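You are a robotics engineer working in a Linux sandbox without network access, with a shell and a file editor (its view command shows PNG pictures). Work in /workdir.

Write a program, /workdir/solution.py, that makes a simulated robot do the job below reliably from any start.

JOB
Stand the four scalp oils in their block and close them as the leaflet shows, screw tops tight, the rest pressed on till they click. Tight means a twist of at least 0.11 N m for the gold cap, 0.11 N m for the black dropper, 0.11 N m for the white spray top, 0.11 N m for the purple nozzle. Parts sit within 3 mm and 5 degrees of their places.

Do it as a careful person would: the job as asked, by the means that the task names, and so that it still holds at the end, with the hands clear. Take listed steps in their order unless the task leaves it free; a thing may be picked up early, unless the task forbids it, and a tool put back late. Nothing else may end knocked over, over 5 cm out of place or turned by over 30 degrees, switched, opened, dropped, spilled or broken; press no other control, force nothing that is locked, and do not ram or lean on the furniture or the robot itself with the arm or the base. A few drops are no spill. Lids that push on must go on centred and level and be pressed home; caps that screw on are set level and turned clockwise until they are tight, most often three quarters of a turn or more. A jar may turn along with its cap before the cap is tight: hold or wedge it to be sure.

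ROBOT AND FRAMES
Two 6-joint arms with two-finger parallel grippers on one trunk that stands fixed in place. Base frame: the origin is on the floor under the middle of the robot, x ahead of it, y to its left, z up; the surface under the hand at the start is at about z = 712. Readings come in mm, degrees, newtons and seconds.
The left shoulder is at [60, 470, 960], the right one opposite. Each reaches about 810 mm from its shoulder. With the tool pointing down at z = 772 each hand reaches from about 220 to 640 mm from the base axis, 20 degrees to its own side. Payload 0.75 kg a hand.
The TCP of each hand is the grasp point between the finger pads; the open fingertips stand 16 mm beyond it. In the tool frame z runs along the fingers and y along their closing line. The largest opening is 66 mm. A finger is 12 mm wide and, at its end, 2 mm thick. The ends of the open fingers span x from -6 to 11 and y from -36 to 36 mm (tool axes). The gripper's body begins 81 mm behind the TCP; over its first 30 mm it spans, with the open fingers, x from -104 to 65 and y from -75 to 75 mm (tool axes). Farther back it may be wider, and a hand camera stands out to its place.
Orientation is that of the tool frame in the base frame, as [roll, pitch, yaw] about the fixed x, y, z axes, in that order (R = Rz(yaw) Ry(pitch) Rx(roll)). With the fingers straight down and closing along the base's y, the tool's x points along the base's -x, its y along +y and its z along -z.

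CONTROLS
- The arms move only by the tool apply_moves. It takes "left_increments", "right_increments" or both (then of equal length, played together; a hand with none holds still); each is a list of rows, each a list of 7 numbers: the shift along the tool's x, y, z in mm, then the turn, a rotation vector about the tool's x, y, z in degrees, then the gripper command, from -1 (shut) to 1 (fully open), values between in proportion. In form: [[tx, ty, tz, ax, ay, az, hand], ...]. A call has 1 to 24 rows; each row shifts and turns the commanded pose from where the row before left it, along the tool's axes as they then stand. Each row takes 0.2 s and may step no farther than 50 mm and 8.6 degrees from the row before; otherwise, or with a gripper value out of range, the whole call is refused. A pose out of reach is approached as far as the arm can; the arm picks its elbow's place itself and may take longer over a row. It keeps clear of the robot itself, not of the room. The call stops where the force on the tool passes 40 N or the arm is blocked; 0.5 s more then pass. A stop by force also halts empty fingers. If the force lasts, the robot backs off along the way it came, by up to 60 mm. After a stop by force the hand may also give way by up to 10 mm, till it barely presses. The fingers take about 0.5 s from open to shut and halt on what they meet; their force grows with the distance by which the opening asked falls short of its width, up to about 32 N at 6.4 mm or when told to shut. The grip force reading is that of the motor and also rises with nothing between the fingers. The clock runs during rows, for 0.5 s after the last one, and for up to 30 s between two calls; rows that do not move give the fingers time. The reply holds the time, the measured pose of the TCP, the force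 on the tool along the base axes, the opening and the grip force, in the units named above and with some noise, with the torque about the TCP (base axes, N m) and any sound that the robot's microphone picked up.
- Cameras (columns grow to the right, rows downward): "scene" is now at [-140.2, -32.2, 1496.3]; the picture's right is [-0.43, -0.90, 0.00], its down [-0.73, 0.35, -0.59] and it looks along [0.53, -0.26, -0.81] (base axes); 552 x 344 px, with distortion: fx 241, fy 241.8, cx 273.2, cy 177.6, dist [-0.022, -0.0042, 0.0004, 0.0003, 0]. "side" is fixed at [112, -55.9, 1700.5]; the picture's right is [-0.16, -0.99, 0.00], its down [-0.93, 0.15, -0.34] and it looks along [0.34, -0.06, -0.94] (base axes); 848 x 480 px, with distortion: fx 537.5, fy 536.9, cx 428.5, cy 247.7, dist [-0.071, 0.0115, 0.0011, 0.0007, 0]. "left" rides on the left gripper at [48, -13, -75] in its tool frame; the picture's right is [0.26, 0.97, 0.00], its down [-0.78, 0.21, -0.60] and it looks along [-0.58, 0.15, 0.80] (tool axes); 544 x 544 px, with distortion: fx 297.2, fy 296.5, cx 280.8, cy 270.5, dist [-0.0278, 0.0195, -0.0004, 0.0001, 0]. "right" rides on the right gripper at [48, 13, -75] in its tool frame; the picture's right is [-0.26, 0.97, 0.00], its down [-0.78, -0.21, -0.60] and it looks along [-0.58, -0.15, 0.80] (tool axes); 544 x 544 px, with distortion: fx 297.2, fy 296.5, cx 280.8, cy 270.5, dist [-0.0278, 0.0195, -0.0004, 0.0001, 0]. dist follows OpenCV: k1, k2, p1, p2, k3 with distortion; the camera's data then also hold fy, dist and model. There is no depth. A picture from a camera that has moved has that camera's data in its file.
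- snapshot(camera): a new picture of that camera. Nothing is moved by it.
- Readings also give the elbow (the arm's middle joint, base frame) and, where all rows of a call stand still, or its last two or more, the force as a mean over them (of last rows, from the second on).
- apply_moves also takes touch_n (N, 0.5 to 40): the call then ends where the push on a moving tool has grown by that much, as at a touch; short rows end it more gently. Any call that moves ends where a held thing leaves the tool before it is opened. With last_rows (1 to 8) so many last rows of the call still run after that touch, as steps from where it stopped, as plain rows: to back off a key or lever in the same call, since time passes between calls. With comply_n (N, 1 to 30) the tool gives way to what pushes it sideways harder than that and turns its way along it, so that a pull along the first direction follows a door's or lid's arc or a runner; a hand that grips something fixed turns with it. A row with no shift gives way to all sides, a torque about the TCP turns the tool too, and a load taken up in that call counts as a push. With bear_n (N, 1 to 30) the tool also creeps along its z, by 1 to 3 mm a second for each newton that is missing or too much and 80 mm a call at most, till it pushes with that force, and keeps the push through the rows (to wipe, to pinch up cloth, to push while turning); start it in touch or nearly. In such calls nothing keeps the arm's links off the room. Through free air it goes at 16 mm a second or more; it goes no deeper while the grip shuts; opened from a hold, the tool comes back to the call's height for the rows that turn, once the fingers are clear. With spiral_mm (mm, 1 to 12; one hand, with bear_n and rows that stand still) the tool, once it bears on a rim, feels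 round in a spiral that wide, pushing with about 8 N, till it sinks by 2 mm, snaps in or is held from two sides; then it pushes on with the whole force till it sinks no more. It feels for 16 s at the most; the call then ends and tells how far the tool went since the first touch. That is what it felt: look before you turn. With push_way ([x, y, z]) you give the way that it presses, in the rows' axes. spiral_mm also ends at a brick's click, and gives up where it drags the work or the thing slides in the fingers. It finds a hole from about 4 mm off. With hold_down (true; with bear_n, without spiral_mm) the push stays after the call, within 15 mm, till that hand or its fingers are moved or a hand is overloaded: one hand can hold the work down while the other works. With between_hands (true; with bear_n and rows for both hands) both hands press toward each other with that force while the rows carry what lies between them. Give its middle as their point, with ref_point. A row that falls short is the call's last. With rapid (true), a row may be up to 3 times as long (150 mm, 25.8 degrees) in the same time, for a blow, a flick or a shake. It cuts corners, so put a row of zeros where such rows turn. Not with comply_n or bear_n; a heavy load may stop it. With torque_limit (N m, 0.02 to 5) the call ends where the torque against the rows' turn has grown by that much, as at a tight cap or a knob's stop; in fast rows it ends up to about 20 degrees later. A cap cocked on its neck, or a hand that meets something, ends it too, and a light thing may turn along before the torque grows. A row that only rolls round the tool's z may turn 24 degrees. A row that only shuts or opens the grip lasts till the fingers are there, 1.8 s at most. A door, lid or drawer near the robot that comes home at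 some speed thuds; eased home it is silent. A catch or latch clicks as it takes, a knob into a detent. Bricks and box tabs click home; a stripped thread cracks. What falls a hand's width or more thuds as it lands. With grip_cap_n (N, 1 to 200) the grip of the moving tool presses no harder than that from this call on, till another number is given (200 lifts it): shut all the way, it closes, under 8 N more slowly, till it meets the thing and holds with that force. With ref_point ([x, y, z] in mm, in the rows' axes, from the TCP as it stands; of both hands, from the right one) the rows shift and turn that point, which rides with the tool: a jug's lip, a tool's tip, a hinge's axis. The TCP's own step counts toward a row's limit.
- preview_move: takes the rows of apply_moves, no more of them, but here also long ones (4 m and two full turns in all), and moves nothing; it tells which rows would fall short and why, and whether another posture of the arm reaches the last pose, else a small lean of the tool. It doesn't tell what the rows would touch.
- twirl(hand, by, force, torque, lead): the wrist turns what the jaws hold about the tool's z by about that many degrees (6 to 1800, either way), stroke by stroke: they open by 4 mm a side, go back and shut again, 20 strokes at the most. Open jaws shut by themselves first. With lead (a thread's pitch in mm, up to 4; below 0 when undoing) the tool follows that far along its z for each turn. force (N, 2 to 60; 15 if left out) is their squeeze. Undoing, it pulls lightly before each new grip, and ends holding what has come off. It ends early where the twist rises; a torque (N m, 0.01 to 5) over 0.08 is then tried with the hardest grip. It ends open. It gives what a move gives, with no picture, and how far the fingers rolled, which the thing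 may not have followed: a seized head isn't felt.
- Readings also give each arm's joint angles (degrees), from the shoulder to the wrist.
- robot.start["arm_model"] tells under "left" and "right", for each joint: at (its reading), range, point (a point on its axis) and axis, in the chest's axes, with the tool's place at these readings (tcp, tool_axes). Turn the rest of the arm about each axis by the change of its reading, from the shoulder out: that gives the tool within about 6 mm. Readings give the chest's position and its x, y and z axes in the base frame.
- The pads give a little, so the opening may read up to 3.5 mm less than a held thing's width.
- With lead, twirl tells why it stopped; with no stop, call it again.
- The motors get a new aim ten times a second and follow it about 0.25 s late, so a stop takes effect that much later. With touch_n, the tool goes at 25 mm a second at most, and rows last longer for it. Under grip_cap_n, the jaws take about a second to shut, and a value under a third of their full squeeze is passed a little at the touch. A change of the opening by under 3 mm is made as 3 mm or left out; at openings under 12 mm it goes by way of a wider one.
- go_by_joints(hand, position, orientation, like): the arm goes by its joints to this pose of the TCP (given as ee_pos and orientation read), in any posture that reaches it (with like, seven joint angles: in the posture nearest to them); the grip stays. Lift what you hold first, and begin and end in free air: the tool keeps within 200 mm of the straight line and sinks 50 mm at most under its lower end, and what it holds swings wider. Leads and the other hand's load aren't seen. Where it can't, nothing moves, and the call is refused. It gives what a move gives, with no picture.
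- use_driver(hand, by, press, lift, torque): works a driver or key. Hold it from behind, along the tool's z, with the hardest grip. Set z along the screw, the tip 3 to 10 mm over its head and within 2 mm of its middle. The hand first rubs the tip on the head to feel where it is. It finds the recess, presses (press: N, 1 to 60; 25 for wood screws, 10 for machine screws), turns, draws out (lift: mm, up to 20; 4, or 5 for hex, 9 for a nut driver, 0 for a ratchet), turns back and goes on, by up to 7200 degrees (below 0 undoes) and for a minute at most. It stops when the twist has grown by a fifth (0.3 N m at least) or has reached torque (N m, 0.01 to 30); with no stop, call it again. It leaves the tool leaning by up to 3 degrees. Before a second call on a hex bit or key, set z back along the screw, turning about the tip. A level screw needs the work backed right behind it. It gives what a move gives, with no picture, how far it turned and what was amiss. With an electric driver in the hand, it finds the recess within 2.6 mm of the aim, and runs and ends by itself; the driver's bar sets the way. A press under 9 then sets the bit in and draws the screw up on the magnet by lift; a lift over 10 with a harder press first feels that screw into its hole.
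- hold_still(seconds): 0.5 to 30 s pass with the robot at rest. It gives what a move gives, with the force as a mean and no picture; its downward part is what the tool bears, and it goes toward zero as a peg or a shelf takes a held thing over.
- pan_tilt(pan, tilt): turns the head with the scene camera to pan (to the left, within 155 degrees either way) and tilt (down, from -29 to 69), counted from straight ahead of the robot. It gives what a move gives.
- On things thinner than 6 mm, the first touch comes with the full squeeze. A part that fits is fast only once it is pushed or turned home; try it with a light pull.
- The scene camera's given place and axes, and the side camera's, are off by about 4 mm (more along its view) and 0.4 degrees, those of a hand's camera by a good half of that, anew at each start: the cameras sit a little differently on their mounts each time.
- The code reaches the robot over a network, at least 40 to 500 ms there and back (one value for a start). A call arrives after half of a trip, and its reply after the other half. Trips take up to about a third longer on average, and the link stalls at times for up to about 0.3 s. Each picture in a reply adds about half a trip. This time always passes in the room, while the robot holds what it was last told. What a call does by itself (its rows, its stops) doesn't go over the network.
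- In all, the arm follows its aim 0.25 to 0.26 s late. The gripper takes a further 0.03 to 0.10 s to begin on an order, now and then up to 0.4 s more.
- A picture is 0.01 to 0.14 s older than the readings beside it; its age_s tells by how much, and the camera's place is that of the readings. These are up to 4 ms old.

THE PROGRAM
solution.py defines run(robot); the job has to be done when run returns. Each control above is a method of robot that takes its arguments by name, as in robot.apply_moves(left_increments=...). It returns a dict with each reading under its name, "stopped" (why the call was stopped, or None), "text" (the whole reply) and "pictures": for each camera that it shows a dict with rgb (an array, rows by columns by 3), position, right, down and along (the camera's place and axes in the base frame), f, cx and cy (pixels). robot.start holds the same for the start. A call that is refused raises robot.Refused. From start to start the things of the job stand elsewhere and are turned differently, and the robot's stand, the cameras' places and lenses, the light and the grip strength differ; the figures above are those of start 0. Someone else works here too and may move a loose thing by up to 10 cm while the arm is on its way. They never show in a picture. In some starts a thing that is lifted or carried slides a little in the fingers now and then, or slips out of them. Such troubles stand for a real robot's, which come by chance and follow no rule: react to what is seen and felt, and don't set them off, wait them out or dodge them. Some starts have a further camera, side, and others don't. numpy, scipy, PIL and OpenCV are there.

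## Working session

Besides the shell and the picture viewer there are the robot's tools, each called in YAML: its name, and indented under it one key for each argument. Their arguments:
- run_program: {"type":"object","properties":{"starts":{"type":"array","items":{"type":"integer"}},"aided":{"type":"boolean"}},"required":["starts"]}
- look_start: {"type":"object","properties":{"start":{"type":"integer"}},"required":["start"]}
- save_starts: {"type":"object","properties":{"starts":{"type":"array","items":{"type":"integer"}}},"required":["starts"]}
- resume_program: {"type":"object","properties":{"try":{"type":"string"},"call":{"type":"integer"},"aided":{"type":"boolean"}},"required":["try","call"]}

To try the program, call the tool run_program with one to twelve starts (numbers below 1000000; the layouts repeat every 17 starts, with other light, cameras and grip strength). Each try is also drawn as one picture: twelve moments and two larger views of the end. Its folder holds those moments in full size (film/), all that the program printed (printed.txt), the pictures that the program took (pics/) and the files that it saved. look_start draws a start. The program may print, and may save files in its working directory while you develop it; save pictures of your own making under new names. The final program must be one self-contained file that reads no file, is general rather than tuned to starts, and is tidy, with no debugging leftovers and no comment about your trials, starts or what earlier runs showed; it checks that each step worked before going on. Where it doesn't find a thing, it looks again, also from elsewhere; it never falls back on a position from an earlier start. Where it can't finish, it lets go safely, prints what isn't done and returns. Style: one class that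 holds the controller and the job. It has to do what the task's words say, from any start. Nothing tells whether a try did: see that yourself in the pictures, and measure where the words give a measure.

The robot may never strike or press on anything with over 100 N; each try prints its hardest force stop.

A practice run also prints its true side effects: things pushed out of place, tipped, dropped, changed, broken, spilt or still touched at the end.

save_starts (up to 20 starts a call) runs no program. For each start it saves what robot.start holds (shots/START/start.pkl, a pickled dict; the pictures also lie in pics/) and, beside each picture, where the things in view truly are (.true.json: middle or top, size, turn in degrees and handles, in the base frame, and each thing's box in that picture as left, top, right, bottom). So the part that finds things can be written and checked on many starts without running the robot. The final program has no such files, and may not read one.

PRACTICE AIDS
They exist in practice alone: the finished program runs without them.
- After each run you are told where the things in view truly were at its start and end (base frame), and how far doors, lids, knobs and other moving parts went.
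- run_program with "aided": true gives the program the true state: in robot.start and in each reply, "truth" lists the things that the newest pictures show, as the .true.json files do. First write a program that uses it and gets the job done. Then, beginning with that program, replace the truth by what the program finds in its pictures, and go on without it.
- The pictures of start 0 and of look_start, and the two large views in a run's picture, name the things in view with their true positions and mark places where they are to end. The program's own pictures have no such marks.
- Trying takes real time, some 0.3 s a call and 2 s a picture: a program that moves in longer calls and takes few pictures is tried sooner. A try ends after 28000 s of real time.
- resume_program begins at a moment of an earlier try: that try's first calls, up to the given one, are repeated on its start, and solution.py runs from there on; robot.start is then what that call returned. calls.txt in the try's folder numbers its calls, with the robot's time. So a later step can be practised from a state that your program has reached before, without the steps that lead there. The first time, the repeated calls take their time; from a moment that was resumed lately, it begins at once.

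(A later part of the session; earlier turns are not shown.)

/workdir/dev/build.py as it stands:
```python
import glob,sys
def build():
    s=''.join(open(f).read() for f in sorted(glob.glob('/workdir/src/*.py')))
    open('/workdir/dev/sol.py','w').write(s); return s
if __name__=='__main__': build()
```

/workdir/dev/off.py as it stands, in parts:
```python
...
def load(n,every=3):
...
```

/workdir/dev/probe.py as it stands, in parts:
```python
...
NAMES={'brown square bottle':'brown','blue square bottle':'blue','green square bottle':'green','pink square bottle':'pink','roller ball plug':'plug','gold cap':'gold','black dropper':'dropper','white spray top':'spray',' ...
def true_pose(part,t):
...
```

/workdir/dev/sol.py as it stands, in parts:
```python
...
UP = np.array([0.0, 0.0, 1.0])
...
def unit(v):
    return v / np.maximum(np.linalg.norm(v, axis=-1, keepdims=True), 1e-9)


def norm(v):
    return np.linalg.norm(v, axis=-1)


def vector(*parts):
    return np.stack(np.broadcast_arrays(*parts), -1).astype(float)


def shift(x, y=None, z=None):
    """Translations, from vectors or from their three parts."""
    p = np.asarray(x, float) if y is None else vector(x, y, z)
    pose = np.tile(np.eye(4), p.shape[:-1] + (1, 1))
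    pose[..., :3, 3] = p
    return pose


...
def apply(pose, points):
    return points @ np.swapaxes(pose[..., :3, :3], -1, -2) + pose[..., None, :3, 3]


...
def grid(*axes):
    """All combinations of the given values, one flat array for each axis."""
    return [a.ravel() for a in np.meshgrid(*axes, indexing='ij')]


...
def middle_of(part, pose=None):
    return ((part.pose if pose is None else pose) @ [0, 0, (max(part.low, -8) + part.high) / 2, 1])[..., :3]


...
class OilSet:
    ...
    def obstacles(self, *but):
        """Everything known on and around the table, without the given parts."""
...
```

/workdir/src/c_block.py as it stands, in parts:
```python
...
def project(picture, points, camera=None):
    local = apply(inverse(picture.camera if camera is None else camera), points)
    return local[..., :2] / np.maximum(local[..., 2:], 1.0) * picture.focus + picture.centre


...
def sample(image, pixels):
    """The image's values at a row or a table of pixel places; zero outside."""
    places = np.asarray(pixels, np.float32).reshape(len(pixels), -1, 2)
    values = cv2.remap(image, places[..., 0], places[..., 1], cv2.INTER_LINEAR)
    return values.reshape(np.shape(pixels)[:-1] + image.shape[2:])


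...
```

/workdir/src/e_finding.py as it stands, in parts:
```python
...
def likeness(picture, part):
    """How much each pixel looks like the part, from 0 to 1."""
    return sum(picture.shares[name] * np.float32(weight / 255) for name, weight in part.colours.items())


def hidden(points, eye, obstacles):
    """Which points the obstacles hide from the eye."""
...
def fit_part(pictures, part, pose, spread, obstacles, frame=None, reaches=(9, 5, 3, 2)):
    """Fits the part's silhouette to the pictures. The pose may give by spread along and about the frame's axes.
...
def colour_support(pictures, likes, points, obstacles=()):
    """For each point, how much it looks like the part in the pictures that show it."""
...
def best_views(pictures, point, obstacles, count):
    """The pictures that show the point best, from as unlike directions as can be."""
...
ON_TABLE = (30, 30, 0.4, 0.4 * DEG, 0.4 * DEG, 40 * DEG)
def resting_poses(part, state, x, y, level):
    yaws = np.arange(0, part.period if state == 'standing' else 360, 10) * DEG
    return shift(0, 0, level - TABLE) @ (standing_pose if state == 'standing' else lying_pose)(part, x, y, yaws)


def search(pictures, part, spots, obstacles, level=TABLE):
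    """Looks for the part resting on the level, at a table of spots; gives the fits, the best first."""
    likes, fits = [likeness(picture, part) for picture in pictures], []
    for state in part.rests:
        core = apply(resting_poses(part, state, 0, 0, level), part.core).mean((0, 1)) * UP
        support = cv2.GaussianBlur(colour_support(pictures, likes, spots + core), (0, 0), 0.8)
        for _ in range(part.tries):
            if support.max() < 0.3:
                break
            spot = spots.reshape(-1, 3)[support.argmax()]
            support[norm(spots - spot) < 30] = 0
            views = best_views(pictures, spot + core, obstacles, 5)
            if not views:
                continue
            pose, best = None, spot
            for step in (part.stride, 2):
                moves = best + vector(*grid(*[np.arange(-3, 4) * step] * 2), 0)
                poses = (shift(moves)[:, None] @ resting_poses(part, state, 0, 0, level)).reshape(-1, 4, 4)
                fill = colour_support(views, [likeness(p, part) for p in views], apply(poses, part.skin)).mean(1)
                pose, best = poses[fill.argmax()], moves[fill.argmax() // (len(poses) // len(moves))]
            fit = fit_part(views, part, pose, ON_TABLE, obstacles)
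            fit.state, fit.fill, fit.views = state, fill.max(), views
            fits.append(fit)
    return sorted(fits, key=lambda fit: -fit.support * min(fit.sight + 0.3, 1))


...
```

```bash
cd /workdir; cat src/o_act.py src/p_close.py dev/probe.py dev/off.py dev/dv.py tmp/t10.py; cat solution.py
```

```text
    # ------------------------------------------------------------ picking and placing

    def grip(self, hand, gap):
        self.play(hand, [], gap=gap, rest=2)

    def hover(self, grasp):
        """The tool's pose before and after a grasp."""
        return shift(0, 0, 35) @ grasp @ shift(0, 0, -25)

    def pick(self, part, move):
        hand, way = move.hand, move.hold
        arm, rise = self.arms[hand], self.rise_of(part)
        self.travel(hand, self.solve_joints(hand, self.hover(part.pose @ move.grasp)), gap=OPEN)
        self.refresh(part, hand)
        tool = part.pose @ move.grasp
        self.slide(hand, shift(0, 0, 20) @ tool, gap=way.width + 12, rest=0)
        self.slide(hand, tool, pace=7, rest=0)
        self.settle(hand, tool)
        self.grip(hand, way.width - part.squeeze)
        gap = self.reply[hand + '_finger_gap']
        if not way.width - 4.5 < gap < way.width + 2:
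            raise Failed(f'the {part.name} was not gripped')
        arm.load = Record(part=part, hold=way, pose=in_fingers(inverse(self.tool(hand)) @ part.pose, move.grasp),
                          upright=part.state != 'lying', gap=gap)
        part.state = 'held'
        self.slide(hand, shift(0, 0, rise) @ tool, pace=10)

    def bring(self, hand, place, rise):
        """Carries the held part to that far above the place."""
        load = self.arms[hand].load
        above = shift(0, 0, rise) @ place @ inverse(load.pose)
        self.travel(hand, self.solve_joints(hand, above))

    def lower(self, hand, place, start=5.0, beyond=1.5):
        """Lowers the held part onto its place; gives how far above it the part came to rest."""
        load = self.arms[hand].load
        tool = place @ inverse(load.pose)
        foot = (load.pose @ [0, 0, load.part.low, 1])[:3]
        self.slide(hand, shift(0, 0, start) @ tool, pace=10, rest=0)
        self.settle(hand, shift(0, 0, start) @ tool, foot)
        self.slide(hand, shift(0, 0, -beyond) @ tool, pace=4)
        return (self.tool(hand) @ load.pose - place)[2, 3]

    def release(self, hand, state):
        arm = self.arms[hand]
        load, tool = arm.load, self.tool(hand)
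        load.part.pose, load.part.state, arm.load = tool @ load.pose, state, None
        arm.goal, arm.way = self.joints(hand), np.zeros(6)
        self.play(hand, [arm.goal], rest=0)
        self.grip(hand, load.hold.width + 12)
        self.slide(hand, self.hover(tool), pace=10)

    # ------------------------------------------------------------ screwing and pressing

    def plan_strokes(self, part, leans=range(-60, 61, 10)):
        """The hand, the grasp and the angles about the cap's axis for the longest easy stroke."""
        way, obstacles, best = part.holds[0], self.obstacles(part), None
        angles = np.arange(0, -720, -7.5) * DEG
        for hand, grasp in itertools.product(HANDS, grasps_of(part)):
            if grasp.hold is not way or grasp.cost > 0 or round(grasp.lean / DEG) not in leans:
                continue
            poses = part.pose @ turn('z', angles) @ grasp.poses[0]
            q = self.solve_joints(hand, poses)
            costs = self.posture_cost(hand, poses, way.width + 10, obstacles, 30)
            costs[1:][np.abs(np.diff(q, axis=0)).max(1) > 25 * DEG] = np.inf
            for count in (5, 7, 9, 13, 17, 23):
                windows = np.lib.stride_tricks.sliding_window_view(costs, count).max(1)
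                score = windows.min() + 25 / (count - 1) + 3 * abs(grasp.lean)
                if best is None or score < best.score:
                    first = windows.argmin()
                    best = Record(score=score, hand=hand, hold=way, lean=grasp.lean, grasp=grasp.poses[0],
                                  angles=angles[first:first + count])
        if not np.isfinite(best.score):
            raise Failed(f'no way was found to turn the {part.name}')
        return best

    def screw(self, part):
        """Turns the cap clockwise, stroke by stroke, until the twist stops two strokes in a row."""
        move = self.plan_strokes(part)
        hand, width = move.hand, move.hold.width
        poses = part.pose @ turn('z', move.angles) @ move.grasp
        goals = self.solve_joints(hand, poses)
        self.travel(hand, self.solve_joints(hand, self.hover(poses[0])), gap=width + 12)
        self.slide(hand, shift(0, 0, 20) @ poses[0], rest=0)
        self.slide(hand, poses[0], pace=7, rest=0)
        turned, stops = 0.0, 0
        while stops < 2 and turned < 1100 * DEG:
            self.settle(hand, poses[0], tolerance=1.3, tries=2)
            self.grip(hand, width - part.squeeze)
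            start = self.tool(hand)
            stopped = self.play(hand, goals[1:], pushes=[-3 * UP] * len(goals), torque_limit=0.08, rest=0)
            turned += abs(step_of(self.tool(hand) @ inverse(start))[5])
            stops = stops + 1 if stopped and 'torque' in stopped else 0
            self.on_stroke(part, hand, turned, stopped)
            self.grip(hand, width + 10)
            if stopped:
                self.take_aim(hand)
            back = goals[norm(goals - self.joints(hand)).argmin()::-1]
            self.play(hand, back[:1] if stops == 2 else np.r_[back[:-1:2], back[-1:]], rest=0)
        self.slide(hand, self.hover(self.tool(hand)), pace=10)
        return stops == 2, turned
from dv import *
NAMES={'brown square bottle':'brown','blue square bottle':'blue','green square bottle':'green','pink square bottle':'pink','roller ball plug':'plug','gold cap':'gold','black dropper':'dropper','white spray top':'spray','clear spray cover':'cover','purple nozzle':'nozzle','red tip cap':'tip'}
def true_pose(part,t):
    y=np.radians(t['yaw'])
    if t['tilt']>30: R=turn('z',y-np.pi/2)@turn('y',np.radians(t['tilt'])); state='lying'
    else: R=turn('z',y); state='standing'
    T=shift(t['centre'])@R@shift(0,0,-(part.low+part.high)/2)
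    if state=='lying' and t['centre'][2]<740: T[2,3]=TABLE+part.lying[0]
    elif state=='standing' and abs(T[2,3]+part.low-TABLE)<2: T[2,3]=TABLE-part.low
    elif abs(T[2,3]-792)<1.5 and part.period!=90: T[2,3]=792; state='racked'
    return T,state
def set_truth(s,tr,W=np.eye(4)):
    for n,k in NAMES.items():
        if n in tr: T,s.parts[k].state=true_pose(s.parts[k],tr[n]); s.parts[k].pose=W@T
    if 'dropper stand' in tr:
        t=tr['dropper stand']; T=W@shift(t['centre'])@turn('z',np.radians(t['yaw'])); s.fixtures['stand']=box(T,(170,44,80)); s.fixtures['foot']=box(T@shift(0,0,-37),(170,80,6))
    if 'leaflet' in tr:
        t=tr['leaflet']; T=W@shift(t['centre'])@turn('z',np.radians(t['yaw']+90))
        for i in range(5): s.fixtures['leaflet%d'%i]=box(T@shift(-96+i*30+50,0,-133+i*53+26),(100,420,53))
    s.fixtures['kit']=box(s.block@shift(0,-775,15),(600,600,100))
def layout(n):
    m=17+n%17
    return pickle.load(open(glob.glob(f'/workdir/runs/01[12]_start{m}/tr.pkl')[0],'rb'))
class Probe(OilSet):
    tag=''
    def __init__(s,robot): super().__init__(robot); s.log=[]; s.tr={}
    def snapshot(s,hand,tag=None):
        r=s.robot.snapshot(camera=hand); raw=r['pictures'][hand]
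        s.log.append(dict(hand=hand,raw=dict(raw),reply={k:v for k,v in s.reply.items() if k not in('pictures','truth','arm_model','text')},truth=r.get('truth'),tag=tag or s.tag,load={h:a.load and (a.load.part.name,a.load.pose) for h,a in s.arms.items()},error={h:a.error.copy() for h,a in s.arms.items()},block=s.block))
        s.seen={t['name']:t for t in r.get('truth') or []}; s.tr.update(s.seen)
        return make_picture(raw,s.reply,hand,s.arms[hand].error)
    def W(s): return s.block@inverse(shift(*s.tr['marble bottle block']['centre'][:2],746))
    def truth(s,key,hand=None):
        n=[n for n,k in NAMES.items() if k==key][0]
        for cam in ([hand] if hand else [])+['scene']:
            if cam=='scene': s.seen={t['name']:t for t in s.robot.snapshot(camera=cam)['truth']}
            else: s.snapshot(cam,key)
            if n in s.seen: t=s.seen[n]; return dict(centre=t['centre'],yaw=t['yaw'],tilt=t['tilt'],z=t['foot_top_z'])
    def refresh(s,part,hand):
        key=[k for k,p in s.parts.items() if p is part][0]; t=s.truth(key,hand)
        if t:
            T,st=true_pose(part,t); T=s.W()@T
            if st=='lying' or part.period==90:
                d=step_of(inverse(part.pose)@T)
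                if st!='lying': T=T@turn('z',wrap(d[5],np.pi/2)-d[5])
                part.pose=T
            else: part.pose=part.pose.copy(); part.pose[:3,3]=T[:3,3]
    def setup(s,n=8):
        s.tag='block'
        for h in HANDS: s.take_aim(h); s.park(h)
        for h in HANDS:
            p=s.find_block(h)
            for q in s.block_views(h,p,n): s.travel(h,q,rest=2); s.learn_from_block(s.snapshot(h))
        s.tag=''
    def save(s,name):
        d={k:v for k,v in s.__dict__.items() if k not in('robot','log','reply')}
        import copy; d['arms']={h:Record(**{**a.__dict__,'views':[],'fingers':[]}) for h,a in s.arms.items()}
        pickle.dump(d,open(f'/workdir/tmp/state_{name}.pkl','wb')); print('saved',name,'t',s.reply['time_s'])
    def load(s,name):
        s.__dict__.update(pickle.load(open(f'/workdir/tmp/state_{name}.pkl','rb'))); new=make_parts()
        for k,p in s.parts.items(): p.__dict__.update({a:b for a,b in new[k].__dict__.items() if a not in('pose','state')})
    def refix(s,n):
        keep={k:(p.pose,p.state) for k,p in s.parts.items()}; set_truth(s,layout(n),s.W())
        for k,p in s.parts.items(): p.pose,p.state=keep[k]
    def dump(s): pickle.dump(s.log,open('log.pkl','wb'))
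    def show(s,hand,tag,dist=(170,),n=2):
        """other camera looks at the held part from the side"""
        load=s.arms[hand].load; other=HANDS[1-HANDS.index(hand)]; act=s.active
        T=s.tool(hand)@load.pose; mid=(T@[0,0,(load.part.low+load.part.high)/2,1])[:3]; s.snapshot(hand,'own '+tag)
        poses=view_poses(other,mid,dist,(20,35,50,65,80),range(-180,180,30),range(-60,61,15),above=20); q=s.solve_joints(other,poses)
        mine=apply(s.tool(hand),gripper_points(30)); obs=s.obstacles()+[box(shift(p),(30,30,30)) for p in mine[::4]]
        ok=(joint_room(q)>5*DEG); poses,q=poses[ok],q[ok]; ok=clearance(apply(poses,gripper_points(66)),obs)>25; poses,q=poses[ok],q[ok]
        d=unit((poses@CAMERA_MOUNT[other])[:,:3,3]-mid); c=abs(d@T[:3,2])+.5*abs(d@s.tool(hand)[:3,1])
        if len(c):
            s.active=None; s.fixtures.update({i:b for i,b in enumerate(obs[-len(mine[::4]):])}); s.travel(other,q[c.argmin()],rest=2); s.snapshot(other,'side '+tag); s.park(other)
            s.fixtures={k:v for k,v in s.fixtures.items() if isinstance(k,str)}; s.active=act
    def f(s,h): return np.array(s.reply.get(h+'_mean force',s.reply[h+'_ft_force']))
    def sound(s): return [l for l in s.reply['text'].split('\n') if not l.startswith(('left','right','time_s','chest','head'))]
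    def key(s,part): return [k for k,p in s.parts.items() if p is part][0]
    def rep(s,h,tag,part=None):
        l=s.arms[h].load; part=part or l.part; t=s.truth(s.key(part),h) or {}
        b=(inverse(s.W())@s.tool(h)@l.pose@[0,0,(part.low+part.high)/2,1])[:3] if l else None
        print(tag,b,t.get('centre'),t.get('yaw'),t.get('tilt'),'gap',s.reply[h+'_finger_gap'],s.reply[h+'_grip_force'],s.f(h),np.array(s.reply[h+'_torque']),s.sound()); return t
    def fix(s,h):
        l=s.arms[h].load; p=l.part; t=s.truth(s.key(p),h); T=s.tool(h)@l.pose
        d=(s.W()@np.r_[t['centre'],1]-T@[0,0,(p.low+p.high)/2,1])[:3]; l.pose=inverse(s.tool(h))@shift(d)@T; return d
    def fetch(s,k,goal,rise):
        p=s.parts[k]
        while True:
            m=s.plan(p,goal,rise); h=m.hand; print('plan',k,h,round(m.lean/DEG),m.state,m.place[:3,3],round(m.cost,1)); s.pick(p,m); s.rep(h,'lifted')
            if m.state=='set': s.bring(h,m.place,rise); return m
            s.bring(h,m.place,30); s.rep(h,'over'); s.fix(h); print('rest',s.lower(h,m.place)); s.rep(h,'down'); s.release(h,m.state); s.rep(h,'free',p)
    def approach(s,h,place,z):
        l=s.arms[h].load
        for i in range(2):
            T=shift(0,0,z)@place@inverse(l.pose); s.slide(h,T,10,rest=0); s.settle(h,T,(l.pose@[0,0,l.part.low,1])[:3],tolerance=.6)
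            if i==0: print('fix',s.fix(h))
        return place@inverse(l.pose)
    def press(s,h,tool,forces):
        q=s.solve_joints(h,tool)
        for F in forces:
            s.arms[h].way=np.clip((s.solve_joints(h,shift(0,0,-1)@tool)-q)/(0.03*DEG),-1,1)
            st=s.play(h,[q],pushes=[(0,0,-F)],rest=2); s.rep(h,'press %d'%F)
            if 'snap' in s.reply['text'] or 'click' in s.reply['text'] or st: break
    def on_stroke(s,part,hand,turned,stopped):
        t=s.truth(s.key(part),hand); print('  stroke',round(turned/DEG),t['centre'],t['yaw'],t['tilt'],s.reply[hand+'_finger_gap'],(stopped or '')[:50])
from probe import *
st=pickle.load(open('/workdir/shots/0/start.pkl','rb'))
def load(n,every=3):
    L=pickle.load(open(glob.glob(f'/workdir/runs/01[12]_start{n}/log.pkl')[0],'rb')); tr=layout(n)
    s=OilSet(Record(start=st)); s.block=L[-1]['block']; W=s.block@inverse(shift(*tr['marble bottle block']['centre'][:2],746)); s.Wd=W; s.tr=tr
    P=[make_picture(l['raw'],l['reply'],l['hand'],L[-1]['error'][l['hand']]) for l in [l for l in L if l['tag']=='block']+[l for l in L if l['tag']=='survey'][::every]]
    spots=apply(s.block,vector(*grid(np.arange(-220,150,10),np.arange(-370,371,10)),-34))
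    for h in HANDS:
        px=[sample(p.rgb,project(p,spots))[sample(p.clear,project(p,spots))>.99] for p in P if p.hand==h]; t=np.median(np.concatenate(px),0)
        for p in P:
            if p.hand==h: p.shares=colour_shares(p,t)
    return s,P
def draw(p,part,pose,obs=(),r=None,z=3,reach=2):
    e=outline(p,part,pose,list(obs)); px=e.pixels.copy()
    c=project(p,middle_of(part,pose)[None])[0]; r=r or int(np.abs(project(p,apply(pose,part.points))-c).max()+8); z=300/(2*r)
    c=np.clip(c.round(),0,543); im=viz.crop(p.rgb,c,r,z)
    if len(px):
        match_outline(p,likeness(p,part),e,reach)
        for a,b,w in zip(px,e.pixels,e.weights):
            f=lambda a:tuple(int(v) for v in ((a-c+r+.5)*z-.5)*4)
            cv2.circle(im,f(a),4,(0,255,255),-1,cv2.LINE_AA,2)
            if w<.5: cv2.circle(im,f(a),6,(255,0,0),-1,cv2.LINE_AA,2)
    return im
"""dev helpers on top of sol"""
import sys,time,pickle,glob,os; sys.path.insert(0,'/workdir/dev')
import sol
from sol import *
import viz
np.set_printoptions(precision=2,suppress=True,linewidth=200)
U=np.r_[[DEG]*6,1,1,1,[DEG]*3,1,1,1,[DEG]*3]
def calib(L):
    s=OilSet(Record(start=L[0]['reply']))
    for l in L:
        if l['tag']!='block': continue
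        p=make_picture(l['raw'],l['reply'],l['hand'],s.arms[l['hand']].error)
        if not s.arms[l['hand']].fingers: s.fit_fingers(p)
        s.learn_from_block(p)
    return s
def old(L): return [dict(hand=l['cam'],raw=l['pic'],reply=l['read'],tag=l['tag'],truth=l['truth']) for l in L if l['cam'] in HANDS]
def truths(L):
    tr={}
    for l in L:
        for t in l['truth'] or []: tr[t['name']]=t
    return tr
def rectify(p,O,U,V,ur,vr,z=6,grid=5,gamma=1.):
    u=np.arange(ur[0],ur[1],1/z);v=np.arange(vr[0],vr[1],1/z); uu,vv=np.meshgrid(u,v)
    m=project(p,np.array(O)+uu[...,None]*np.array(U)+vv[...,None]*np.array(V)).astype(np.float32)
    im=cv2.remap(((p.rgb/255.)**gamma*255).astype(np.uint8),m[...,0],m[...,1],cv2.INTER_CUBIC); ov=im.copy()
    for a in range(int(np.ceil(ur[0]/grid))*grid,int(ur[1]),grid):
        x=int(round((a-ur[0])*z)); cv2.line(ov,(x,0),(x,im.shape[0]),(0,255,255) if a else (255,0,0))
        if a%10==0: cv2.putText(im,str(a),(x+1,im.shape[0]-4),0,.35,(255,255,255))
    for a in range(int(np.ceil(vr[0]/grid))*grid,int(vr[1]),grid):
        y=int(round((a-vr[0])*z)); cv2.line(ov,(0,y),(im.shape[1],y),(0,255,255) if a else (255,0,0))
        if a%10==0: cv2.putText(im,str(a),(0,y-1),0,.35,(255,255,255))
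    return cv2.addWeighted(im,.8,ov,.2,0)
import sys; sys.path.insert(0,'dev')
from off import *
for n in map(int,sys.argv[1:]):
    t0=time.time(); s,P=load(n); t1=time.time(); spots=apply(s.block,vector(*np.meshgrid(np.arange(-260,260,4),np.arange(-520,420,4)),0))*[1,1,0]; obs=s.obstacles()[-1:]; out=[]; ims=[]
    for k in ['stand','brown','blue','green','pink','gold','cover','nozzle','tip']:
        p=make_stand() if k=='stand' else s.parts[k]; F=search(P,p,spots,obs); t=s.tr[[a for a,b in NAMES.items() if b==k][0] if k!='stand' else 'dropper stand']
        if k=='stand': T,state=shift(*t['centre'][:2],TABLE)@turn('z',t['yaw']*DEG),'standing'
        else: T,state=true_pose(p,t)
        T=s.Wd@T
        if not F: out.append(k+' NONE'); continue
        f=F[0]; d=middle_of(p,f.pose)-middle_of(p,T); sh=''
        if k in('gold','tip') and f.state=='lying':
            m=mouth_shade(P,p,f.pose,obs); sh=' m%.1f'%abs(m)
            if m<0: f.pose=f.pose@shift(0,0,p.high)@turn('x',np.pi)
        a=wrap(np.arctan2(f.pose[1,2],f.pose[0,2])-np.arctan2(T[1,2],T[0,2])) if state=='lying' else wrap(np.arctan2(f.pose[1,0],f.pose[0,0])-np.arctan2(T[1,0],T[0,0]),p.period*DEG)
        other=max([g.support for g in F if norm(g.pose[:3,3]-f.pose[:3,3])>40]+[0]); alt=max([g.support for g in F if g.state!=f.state]+[0])
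        out.append('%s%s %.1f %.0f° s%.2f/%.2f/%.2f%s'%(k[:3],'' if f.state==state else ' STATE',norm(d[:2]),a/DEG,f.support,other,alt,sh))
        ims+=[draw(v,p,f.pose,obs) for v in f.views[:2]]
    print(n,'%.0f+%.0fs'%(t1-t0,time.time()-t1),' | '.join(out)); viz.sheet(ims,f'tmp/f{n}.png',6,size=270)
import sys; sys.path.insert(0,'/workdir/dev')
from probe import *
def run(robot):
    s=Probe(robot); s.load('cover'); P=s.parts
    try:
        k='nozzle'; p=P[k]; m=s.fetch(k,P['pink'].pose@shift(0,0,91),35); h=m.hand; T=s.approach(h,m.place,16); s.show(h,k)
        for z in (6,0,-4):
            s.slide(h,shift(0,0,z)@T,4); s.rep(h,z)
        s.release(h,'set'); s.rep(h,k,p); p.pose=m.place; print(s.screw(p)); p.pose=P['pink'].pose@shift(0,0,87); s.save('nozzle')
        k='tip'; p=P[k]; m=s.fetch(k,P['nozzle'].pose@shift(0,0,32),35); h=m.hand; T=s.approach(h,m.place,20); s.show(h,k)
        for z in (13,8,5,2,0):
            s.slide(h,shift(0,0,z)@T,4); s.rep(h,z)
        s.show(h,k); s.press(h,s.tool(h),(6,10,14,18,22,26,30,34)); s.show(h,k); s.release(h,'set'); s.rep(h,k,p); s.save('tip')
    finally: s.dump()
```

```bash
cd /workdir; python3 dev/build.py; cat dev/viz.py; time python3 tmp/t10.py 17 18 19 20 21 22 23 24 25 26 27 28 29 30 31 32 33
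```

```text
import cv2,numpy as np,pickle
def sheet(ims,path,cols=4,labels=None,size=None):
    ims=[np.ascontiguousarray(i) for i in ims]
    if size: ims=[cv2.resize(i,(size,size*i.shape[0]//i.shape[1]),interpolation=cv2.INTER_AREA if size<i.shape[1] else cv2.INTER_CUBIC) for i in ims]
    H=max(i.shape[0] for i in ims);W=max(i.shape[1] for i in ims)
    rows=-(-len(ims)//cols); S=np.zeros((rows*H,cols*W,3),np.uint8)
    for k,i in enumerate(ims):
        y,x=k//cols*H,k%cols*W; S[y:y+i.shape[0],x:x+i.shape[1]]=i
        cv2.putText(S,str(labels[k] if labels is not None else k),(x+3,y+15),0,.5,(255,255,0),1)
    cv2.imwrite(path,S[...,::-1])
def crop(im,c,r,z=1):
    p=cv2.copyMakeBorder(im,r,r,r,r,cv2.BORDER_CONSTANT); x,y=[int(np.clip(round(v),0,im.shape[1-k]-1)) for k,v in enumerate(c)]
    return cv2.resize(p[y:y+2*r,x:x+2*r],None,fx=z,fy=z,interpolation=cv2.INTER_CUBIC)
def cam_T(p):
    T=np.eye(4);R=np.stack([p['right'],p['down'],p['along']],1);u,_,vt=np.linalg.svd(R);T[:3,:3]=u@vt;T[:3,3]=p['position'];return T
def proj(p,X,T=None):
    T=cam_T(p) if T is None else T
    Y=(np.atleast_2d(X)-T[:3,3])@T[:3,:3]; x=Y[:,0]/Y[:,2];y=Y[:,1]/Y[:,2];r2=x*x+y*y;k1,k2,p1,p2,k3=p['dist']
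    g=1+r2*(k1+r2*(k2+r2*k3))
    return np.stack([p['f']*(x*g+2*p1*x*y+p2*(r2+2*x*x))+p['cx'],p['fy']*(y*g+p1*(r2+2*y*y)+2*p2*x*y)+p['cy']],1)
COL=[(200,0,0),(0,140,0),(0,0,220),(200,120,0),(150,0,150),(0,150,150),(90,90,90),(0,0,0)]
def plot(series,title='',w=400,h=260,ylim=None,dots=False):
    im=np.full((h,w,3),255,np.uint8); series=[(np.arange(len(s)),np.asarray(s)) if not isinstance(s,tuple) else (np.asarray(s[0]),np.asarray(s[1])) for s in series]
    X=np.concatenate([s[0] for s in series]);Y=np.concatenate([s[1] for s in series]); x0,x1=X.min(),X.max()+1e-9; y0,y1=ylim or (np.nanmin(Y),np.nanmax(Y)+1e-9)
    f=lambda x,y:np.stack([45+(x-x0)/(x1-x0)*(w-55),h-18-(y-y0)/(y1-y0)*(h-38)],-1).round().astype(np.int32)
    for y in np.linspace(y0,y1,5):
        p=f(np.array([x0,x1]),np.array([y,y])); cv2.line(im,tuple(map(int,p[0])),tuple(map(int,p[1])),(225,225,225)); cv2.putText(im,'%.3g'%y,(0,int(p[0][1])+4),0,.38,(0,0,0))
    cv2.putText(im,'%.3g'%x0,(40,h-3),0,.38,(0,0,0));cv2.putText(im,'%.3g'%x1,(w-40,h-3),0,.38,(0,0,0));cv2.putText(im,title,(60,13),0,.45,(0,0,0))
    for k,(x,y) in enumerate(series):
        if dots:
            for p in f(x,y): cv2.circle(im,tuple(map(int,p)),2,COL[k%8],-1)
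        else: cv2.polylines(im,[f(x,y)],False,COL[k%8],1,cv2.LINE_AA)
    return im
def rectify(p,Tc,O,U,V,ur,vr,z=4,grid=10,gamma=1.):
    u=np.arange(ur[0],ur[1],1/z);v=np.arange(vr[0],vr[1],1/z); uu,vv=np.meshgrid(u,v)
    X=np.array(O)+uu.reshape(-1,1)*np.array(U)+vv.reshape(-1,1)*np.array(V)
    m=proj(p,X,Tc).reshape(*uu.shape,2).astype(np.float32)
    im=cv2.remap(((p['rgb']/255.)**gamma*255).astype(np.uint8),m[...,0],m[...,1],cv2.INTER_CUBIC); ov=im.copy()
    for a in range(int(np.ceil(ur[0]/grid))*grid,int(ur[1]),grid):
        x=int(round((a-ur[0])*z)); cv2.line(ov,(x,0),(x,im.shape[0]),(0,255,255) if a else (255,0,0)); cv2.putText(im,str(a),(x+1,im.shape[0]-4),0,.35,(255,255,255))
    for a in range(int(np.ceil(vr[0]/grid))*grid,int(vr[1]),grid):
        y=int(round((a-vr[0])*z)); cv2.line(ov,(0,y),(im.shape[1],y),(0,255,255) if a else (255,0,0)); cv2.putText(im,str(a),(0,y-1),0,.35,(255,255,255))
    return cv2.addWeighted(im,.78,ov,.22,0)
17 3+5s sta 0.4 0° s0.89/0.07/0.00 | bro 0.4 2° s0.45/0.06/0.06 | blu 0.6 -1° s0.54/0.12/0.13 | gre 0.3 0° s0.59/0.10/0.10 | pin 0.2 -0° s0.70/0.21/0.21 | gol 0.3 -0° s0.70/0.27/0.27 m1.2 | cov 0.3 0° s0.91/0.18/0.40 | noz 0.2 1° s0.69/0.00/0.25 | tip 0.4 180° s0.96/0.00/0.33 m0.3
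18 3+6s sta 0.7 0° s0.85/0.15/0.00 | bro 0.4 -0° s0.67/0.17/0.17 | blu 0.2 -0° s0.53/0.11/0.09 | gre 0.6 1° s0.66/0.12/0.12 | pin 0.5 -1° s0.61/0.13/0.13 | gol 0.3 -1° s0.94/0.44/0.44 m1.2 | cov 1.4 -0° s0.84/0.20/0.51 | noz 0.4 -0° s0.97/0.00/0.31 | tip 0.3 -180° s0.97/0.00/0.17 m0.2
19 3+5s sta 0.2 0° s0.82/0.04/0.00 | bro 1.0 -4° s0.50/0.14/0.14 | blu 0.7 3° s0.53/0.14/0.14 | gre 1.0 0° s0.63/0.13/0.13 | pin 0.9 3° s0.74/0.28/0.28 | gol 0.6 180° s0.90/0.21/0.21 m0.0 | cov 0.8 0° s0.89/0.23/0.37 | noz 6.6 10° s0.32/0.00/0.19 | tip 0.7 -180° s0.52/0.00/0.23 m0.2
20 3+4s sta 0.5 -0° s0.88/0.08/0.00 | bro 0.5 -1° s0.61/0.14/0.14 | blu 1.1 1° s0.41/0.07/0.07 | gre 0.3 0° s0.72/0.14/0.14 | pin 0.4 -0° s0.65/0.09/0.09 | gol 0.2 -0° s0.83/0.27/0.30 m1.3 | cov 0.3 0° s0.53/0.53/0.53 | noz 0.4 0° s0.98/0.00/0.32 | tip 0.4 -0° s0.90/0.00/0.46 m0.7
21 2+4s sta 0.5 -0° s0.65/0.06/0.00 | bro 1.1 7° s0.44/0.09/0.09 | blu 1.9 -1° s0.71/0.39/0.39 | gre 0.2 1° s0.61/0.11/0.11 | pin 1.2 1° s0.71/0.12/0.12 | gol 0.9 0° s0.87/0.48/0.31 m1.0 | cov 0.7 0° s0.91/0.13/0.34 | noz 0.8 -1° s0.78/0.00/0.37 | tip 0.5 178° s0.82/0.00/0.37 m0.1
22 3+5s sta 27.8 25° s0.07/0.04/0.00 | bro 0.6 -0° s0.63/0.13/0.13 | blu 0.8 -1° s0.59/0.22/0.22 | gre 1.2 -2° s0.67/0.24/0.24 | pin 0.8 0° s0.69/0.12/0.12 | gol 0.2 180° s0.95/0.65/0.65 m0.0 | cov 0.3 0° s0.86/0.15/0.43 | noz 0.4 0° s0.97/0.00/0.22 | tip 0.7 -1° s0.70/0.00/0.30 m0.3
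23 3+5s sta 0.5 -0° s0.76/0.09/0.00 | bro 0.7 -2° s0.50/0.14/0.14 | blu 1.0 1° s0.57/0.13/0.13 | gre 1.1 2° s0.65/0.16/0.16 | pin 0.5 1° s0.72/0.07/0.12 | gol 0.1 -0° s0.78/0.12/0.22 m1.1 | cov 1.0 -0° s0.87/0.17/0.33 | noz 0.6 -0° s0.99/0.00/0.24 | tip 0.7 -1° s0.95/0.00/0.37 m1.0
24 3+5s sta 119.6 0° s0.15/0.07/0.00 | bro 1.2 -4° s0.50/0.11/0.11 | blu 1.0 -1° s0.69/0.13/0.13 | gre 0.9 -1° s0.72/0.17/0.17 | pin 0.2 1° s0.59/0.11/0.11 | gol 0.2 -0° s0.90/0.41/0.41 m1.0 | cov 0.6 -0° s0.90/0.17/0.34 | noz 0.5 -0° s0.96/0.00/0.29 | tip 0.4 0° s0.80/0.00/0.30 m0.8
25 3+6s sta 19.9 14° s0.17/0.03/0.00 | bro 0.6 -0° s0.46/0.08/0.08 | blu 1.4 0° s0.46/0.10/0.10 | gre 1.2 1° s0.58/0.10/0.12 | pin 1.5 2° s0.74/0.24/0.24 | gol 0.6 1° s0.62/0.28/0.28 m1.0 | cov 0.3 -0° s0.89/0.18/0.45 | noz 0.6 -1° s0.95/0.00/0.23 | tip 0.1 0° s0.87/0.00/0.33 m0.0
26 3+5s sta 0.3 -0° s0.89/0.05/0.00 | bro 0.8 2° s0.40/0.07/0.07 | blu 1.1 -0° s0.51/0.13/0.13 | gre 0.3 -1° s0.64/0.15/0.15 | pin 0.1 -1° s0.62/0.15/0.15 | gol 0.9 -180° s0.92/0.25/0.25 m0.0 | cov 0.8 -0° s0.93/0.24/0.35 | noz 0.5 -0° s0.91/0.00/0.31 | tip 0.9 0° s0.53/0.00/0.12 m0.3
27 3+5s sta 0.8 0° s0.65/0.08/0.00 | bro 0.9 -1° s0.43/0.19/0.19 | blu 1.1 1° s0.53/0.16/0.16 | gre 0.4 -0° s0.68/0.16/0.16 | pin 1.2 -2° s0.63/0.18/0.18 | gol 0.7 0° s0.94/0.23/0.32 m0.9 | cov 0.5 -0° s0.92/0.13/0.61 | noz 0.3 1° s0.92/0.00/0.37 | tip 0.4 1° s0.88/0.00/0.26 m0.6
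28 2+4s sta 0.1 0° s0.86/0.06/0.00 | bro 0.5 -1° s0.51/0.12/0.12 | blu 1.4 15° s0.58/0.21/0.21 | gre 1.0 1° s0.70/0.12/0.12 | pin 0.5 -0° s0.69/0.16/0.16 | gol 0.9 180° s0.77/0.31/0.30 m0.1 | cov 0.3 0° s0.81/0.37/0.37 | noz 0.3 0° s0.99/0.00/0.26 | tip 0.9 0° s0.95/0.00/0.33 m0.9
29 2+4s sta 0.2 -0° s0.64/0.05/0.00 | bro 0.5 1° s0.62/0.19/0.19 | blu 0.6 8° s0.55/0.24/0.24 | gre 0.7 1° s0.69/0.31/0.31 | pin 0.9 0° s0.71/0.24/0.24 | gol 0.6 1° s0.68/0.25/0.25 m1.1 | cov 0.8 0° s0.92/0.39/0.39 | noz 0.1 0° s0.98/0.00/0.35 | tip 0.3 2° s0.98/0.00/0.37 m0.5
30 3+6s sta 1.0 0° s0.70/0.04/0.00 | bro 0.9 2° s0.55/0.10/0.10 | blu 0.4 1° s0.59/0.11/0.14 | gre 1.1 1° s0.68/0.12/0.12 | pin 1.0 0° s0.62/0.14/0.14 | gol 1.0 -180° s0.93/0.15/0.29 m0.2 | cov 0.3 0° s0.88/0.17/0.43 | noz 1.0 1° s0.95/0.00/0.29 | tip 0.7 -0° s0.91/0.00/0.34 m0.4
31 3+6s sta 0.7 -0° s0.88/0.04/0.00 | bro 0.2 -5° s0.44/0.11/0.11 | blu 0.8 -0° s0.74/0.25/0.25 | gre 0.4 4° s0.67/0.10/0.10 | pin 0.5 0° s0.53/0.11/0.11 | gol 1.2 -179° s0.84/0.39/0.39 m0.0 | cov 0.3 0° s0.89/0.14/0.48 | noz 0.1 -0° s0.95/0.00/0.32 | tip 0.8 0° s0.93/0.00/0.23 m0.8
32 3+6s sta 3.6 3° s0.41/0.09/0.00 | bro 1.0 2° s0.62/0.19/0.19 | blu 0.2 -1° s0.43/0.11/0.11 | gre 0.3 1° s0.66/0.13/0.13 | pin 0.4 0° s0.50/0.08/0.08 | gol 0.6 180° s0.79/0.20/0.33 m0.1 | cov 0.5 0° s0.85/0.30/0.42 | noz 0.5 0° s0.94/0.00/0.34 | tip 0.2 -9° s0.87/0.00/0.21 m0.3
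33 3+4s sta 0.9 -0° s0.83/0.04/0.00 | bro 0.9 1° s0.51/0.14/0.14 | blu 1.1 -1° s0.53/0.13/0.13 | gre 0.1 -0° s0.69/0.16/0.16 | pin 0.9 0° s0.61/0.08/0.08 | gol 0.8 0° s0.91/0.17/0.28 m1.1 | cov 0.3 0° s0.82/0.26/0.32 | noz 0.5 -0° s1.00/0.00/0.31 | tip 0.1 2° s0.66/0.00/0.29 m0.9
real	2m14.677s
user	3m25.989s
sys	0m2.304s
```

View /workdir/tmp/f22.png

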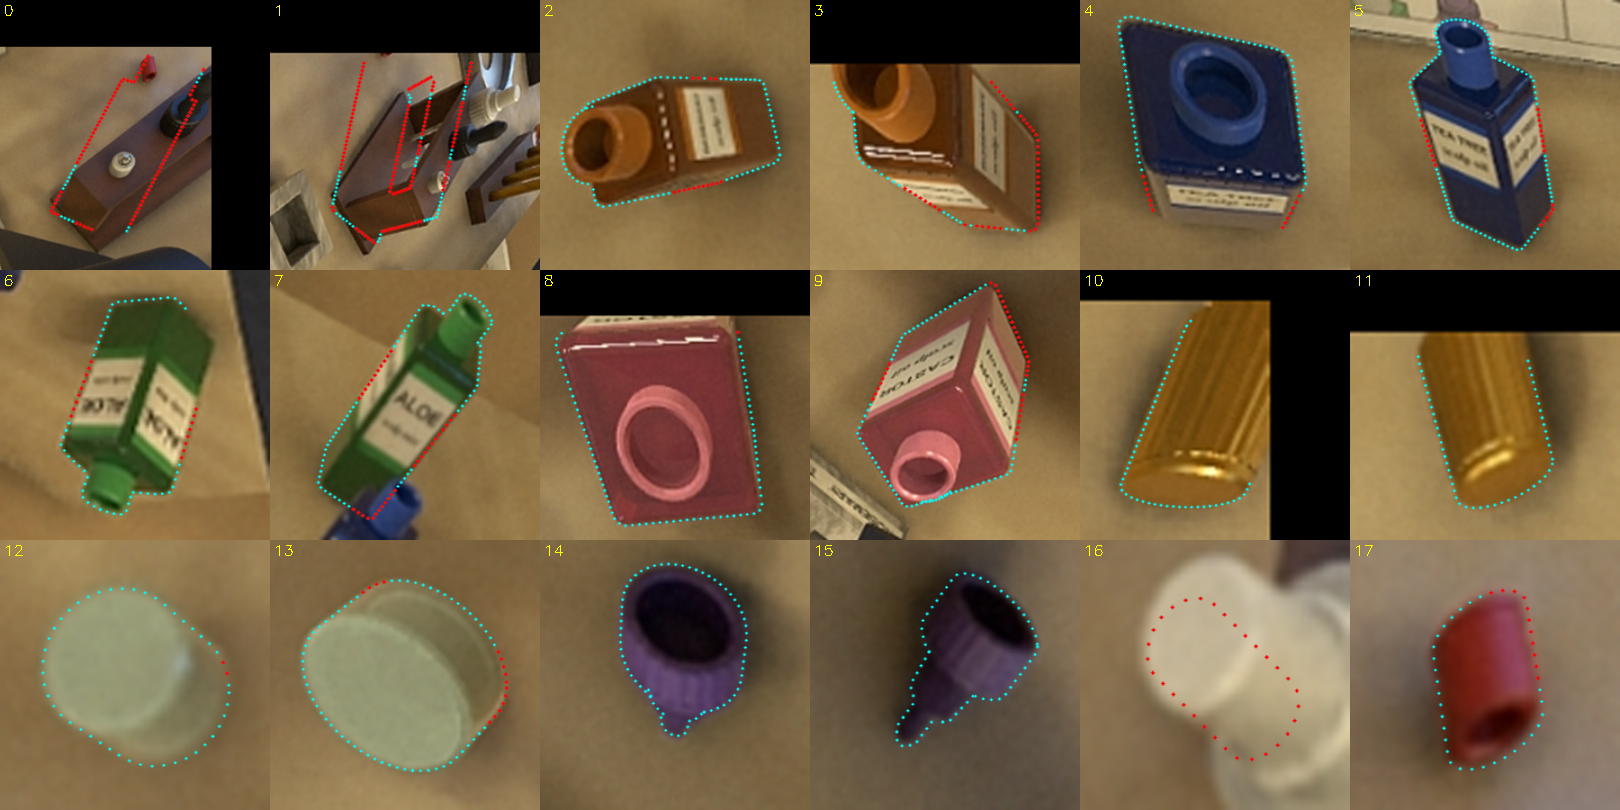

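```bash
cd /workdir; python3 - <<'E'
import re
p='src/e_finding.py'; s=open(p).read()
s=s.replace("""            support[norm(spots - spot) < 30] = 0
""","""            support[norm(spots - spot) < max(30, 4 * part.stride)] = 0
""")
s=s.replace("""            pose, best = None, spot
            for step in (part.stride, 2):
                moves = best + vector(*grid(*[np.arange(-3, 4) * step] * 2), 0)
                poses = (shift(moves)[:, None] @ resting_poses(part, state, 0, 0, level)).reshape(-1, 4, 4)
                fill = colour_support(views, [likeness(p, part) for p in views], apply(poses, part.skin)).mean(1)
                pose, best = poses[fill.argmax()], moves[fill.argmax() // (len(poses) // len(moves))]
            fit = fit_part(views, part, pose, ON_TABLE, obstacles)
            fit.state, fit.fill, fit.views = state, fill.max(), views
""","""            near = [likeness(picture, part) for picture in views]
            for step in np.maximum(part.stride * np.array([1.3, 0.6, 0.2]), 1.5):
                moves = spot + vector(*grid(*[np.arange(-3, 4) * step] * 2), 0)
                poses = shift(moves)[:, None] @ resting_poses(part, state, 0, 0, level)
                fill = colour_support(views, near, apply(poses, part.skin)).mean(-1)
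                best = np.unravel_index(fill.argmax(), fill.shape)
                spot = moves[best[0]]
            fit = fit_part(views, part, poses[best], ON_TABLE, obstacles)
            fit.state, fit.fill, fit.views = state, fill.max(), views
""")
open(p,'w').write(s)
E
python3 dev/build.py
cat > tmp/t11.py <<'E'
import sys; sys.path.insert(0,'dev')
from off import *
ims=[];lab=[]
for n in range(17,34):
    s,P=load(n); obs=s.obstacles()[-1:]; out=[]
    for k in ('gold','tip'):
        part=s.parts[k]; T,_=true_pose(part,s.tr[[a for a,b in NAMES.items() if b==k][0]]); T=s.Wd@T
        pose=fit_part(best_views(P,middle_of(part,T),obs,5),part,T,ON_TABLE,obs).pose
        for z,o in ((part.low,-1),(part.high,1)):
            points=apply(pose,vector(*grid((-1,0,1),(-1,0,1)),0)*part.holds[0].width*.13+z*UP); v=[]
            for p in P:
                eye,px=p.camera[:3,3],project(p,points); f=unit(eye-points[4])@pose[:3,2]*o
                if f>.3 and (sample(p.clear,px)*~hidden(points,eye,obs)).min()>.9:
                    body=np.median(sample(p.lab[...,0],project(p,apply(pose,part.skin))))
                    v.append(np.log((sample(p.lab[...,0],px).mean()+5)/(body+5)))
            out.append('%s%s %d %s'%(k,'MT'[o>0],len(v),np.percentile(v,[0,50,100]).round(1) if v else ''))
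    print(n,' | '.join(out))
E
python3 tmp/t11.py; python3 tmp/t10.py 22 24 25 32 19 20 | cut -c1-400
```

```text
17 goldM 3 [-1.8 -1.6 -1.3] | goldT 0  | tipM 0  | tipT 10 [-0.4 -0.3 -0.1]
18 goldM 7 [-1.8 -1.6 -0.8] | goldT 1 [-0.1 -0.1 -0.1] | tipM 2 [-0.5 -0.4 -0.3] | tipT 3 [-0.4 -0.3 -0.2]
19 goldM 0  | goldT 7 [-0.1 -0.  -0. ] | tipM 0  | tipT 5 [-0.6 -0.3  0.1]
20 goldM 8 [-2.1 -1.5 -0.9] | goldT 0  | tipM 7 [-1.3 -1.1 -0.7] | tipT 1 [-0. -0. -0.]
21 goldM 7 [-1.5 -1.2  0. ] | goldT 1 [-0. -0. -0.] | tipM 0  | tipT 4 [-0.2 -0.1  0.1]
22 goldM 0  | goldT 15 [-0.1 -0.   0. ] | tipM 6 [-0.7 -0.6 -0.1] | tipT 0 
23 goldM 6 [-1.8 -1.4 -1.3] | goldT 0  | tipM 6 [-1.4 -1.1 -0.9] | tipT 0 
24 goldM 15 [-1.3 -1.  -0.6] | goldT 0  | tipM 5 [-1.2 -0.9 -0.4] | tipT 0 
25 goldM 4 [-1.8 -1.6 -1. ] | goldT 0  | tipM 1 [-0.4 -0.4 -0.4] | tipT 3 [-0.3 -0.3 -0. ]
26 goldM 1 [-1.1 -1.1 -1.1] | goldT 8 [-0.2 -0.1 -0.1] | tipM 6 [-1.7 -0.8  1. ] | tipT 0 
27 goldM 2 [-1.7 -1.7 -1.7] | goldT 11 [-0.1 -0.   0. ] | tipM 5 [-1.2 -0.7 -0.4] | tipT 0 
28 goldM 0  | goldT 4 [-0.2 -0.1 -0.1] | tipM 2 [-1.6 -1.5 -1.3] | tipT 5 [-0.1 -0.   0. ]
29 goldM 5 [-1.5 -1.3 -1. ] | goldT 0  | tipM 5 [-0.7 -0.6 -0.3] | tipT 0 
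30 goldM 0  | goldT 9 [-0.3 -0.3 -0. ] | tipM 4 [-1.  -0.8 -0.6] | tipT 4 [-0.1 -0.   0. ]
31 goldM 0  | goldT 9 [-0.1 -0.   0. ] | tipM 3 [-1.5 -1.5 -1.2] | tipT 3 [-0.1 -0.1 -0.1]
32 goldM 0  | goldT 5 [-0.1 -0.1  0. ] | tipM 5 [-0.5 -0.4 -0.3] | tipT 0 
33 goldM 4 [-1.8 -1.6 -1.5] | goldT 1 [0. 0. 0.] | tipM 5 [-1.7 -1.3 -1.2] | tipT 0 
22 2+5s sta 0.7 1° s0.83/0.03/0.00 | bro 0.6 -0° s0.63/0.14/0.14 | blu 0.7 -1° s0.60/0.30/0.30 | gre 1.2 -2° s0.67/0.24/0.24 | pin 0.8 0° s0.69/0.12/0.12 | gol 0.5 179° s0.95/0.63/0.63 m0.0 | cov 0.3 0° s0.86/0.11/0.44 | noz 0.4 0° s0.97/0.00/0.27 | tip 0.7 -1° s0.69/0.00/0.33 m0.3
24 3+5s sta 0.3 1° s0.85/0.09/0.00 | bro 1.2 -4° s0.50/0.11/0.11 | blu 1.0 -1° s0.70/0.17/0.17 | gre 0.9 -1° s0.70/0.21/0.21 | pin 0.2 1° s0.59/0.11/0.11 | gol 0.2 -0° s0.89/0.43/0.43 m1.0 | cov 0.6 0° s0.91/0.17/0.38 | noz 0.5 -0° s0.97/0.00/0.27 | tip 0.4 0° s0.80/0.00/0.39 m0.8
25 2+4s sta 0.6 1° s0.74/0.03/0.00 | bro 0.6 -0° s0.46/0.09/0.09 | blu 1.4 0° s0.46/0.06/0.06 | gre 1.2 1° s0.58/0.20/0.20 | pin 0.6 1° s0.66/0.17/0.17 | gol 0.6 1° s0.62/0.24/0.29 m1.0 | cov 0.3 -0° s0.89/0.13/0.42 | noz 0.6 -1° s0.95/0.00/0.23 | tip 0.2 -180° s0.81/0.00/0.35 m0.1
32 2+4s sta 0.1 -0° s0.71/0.07/0.00 | bro 0.8 3° s0.61/0.20/0.20 | blu 0.2 -1° s0.44/0.11/0.11 | gre 0.3 1° s0.65/0.11/0.11 | pin 0.4 0° s0.49/0.09/0.09 | gol 0.6 180° s0.79/0.20/0.31 m0.1 | cov 0.4 -0° s0.85/0.30/0.42 | noz 0.5 0° s0.95/0.00/0.34 | tip 0.2 -9° s0.85/0.00/0.22 m0.3
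19 3+4s sta 0.2 0° s0.82/0.08/0.00 | bro 1.0 -4° s0.48/0.08/0.15 | blu 1.0 3° s0.66/0.14/0.14 | gre 1.0 0° s0.64/0.12/0.12 | pin 0.9 3° s0.74/0.52/0.52 | gol 0.5 180° s0.90/0.19/0.22 m0.0 | cov 0.7 -0° s0.90/0.23/0.37 | noz 7.0 10° s0.31/0.00/0.24 | tip STATE 3.5 -24° s0.24/0.00/0.21
20 2+4s sta 0.5 -0° s0.88/0.05/0.00 | bro 0.5 -1° s0.61/0.18/0.18 | blu 1.3 -0° s0.47/0.07/0.07 | gre 0.3 0° s0.71/0.14/0.14 | pin 0.4 -0° s0.65/0.11/0.10 | gol 0.7 -0° s0.80/0.29/0.31 m1.0 | cov 0.3 0° s0.53/0.54/0.54 | noz 0.4 0° s0.98/0.00/0.31 | tip 0.4 -0° s0.91/0.00/0.47 m0.7
```

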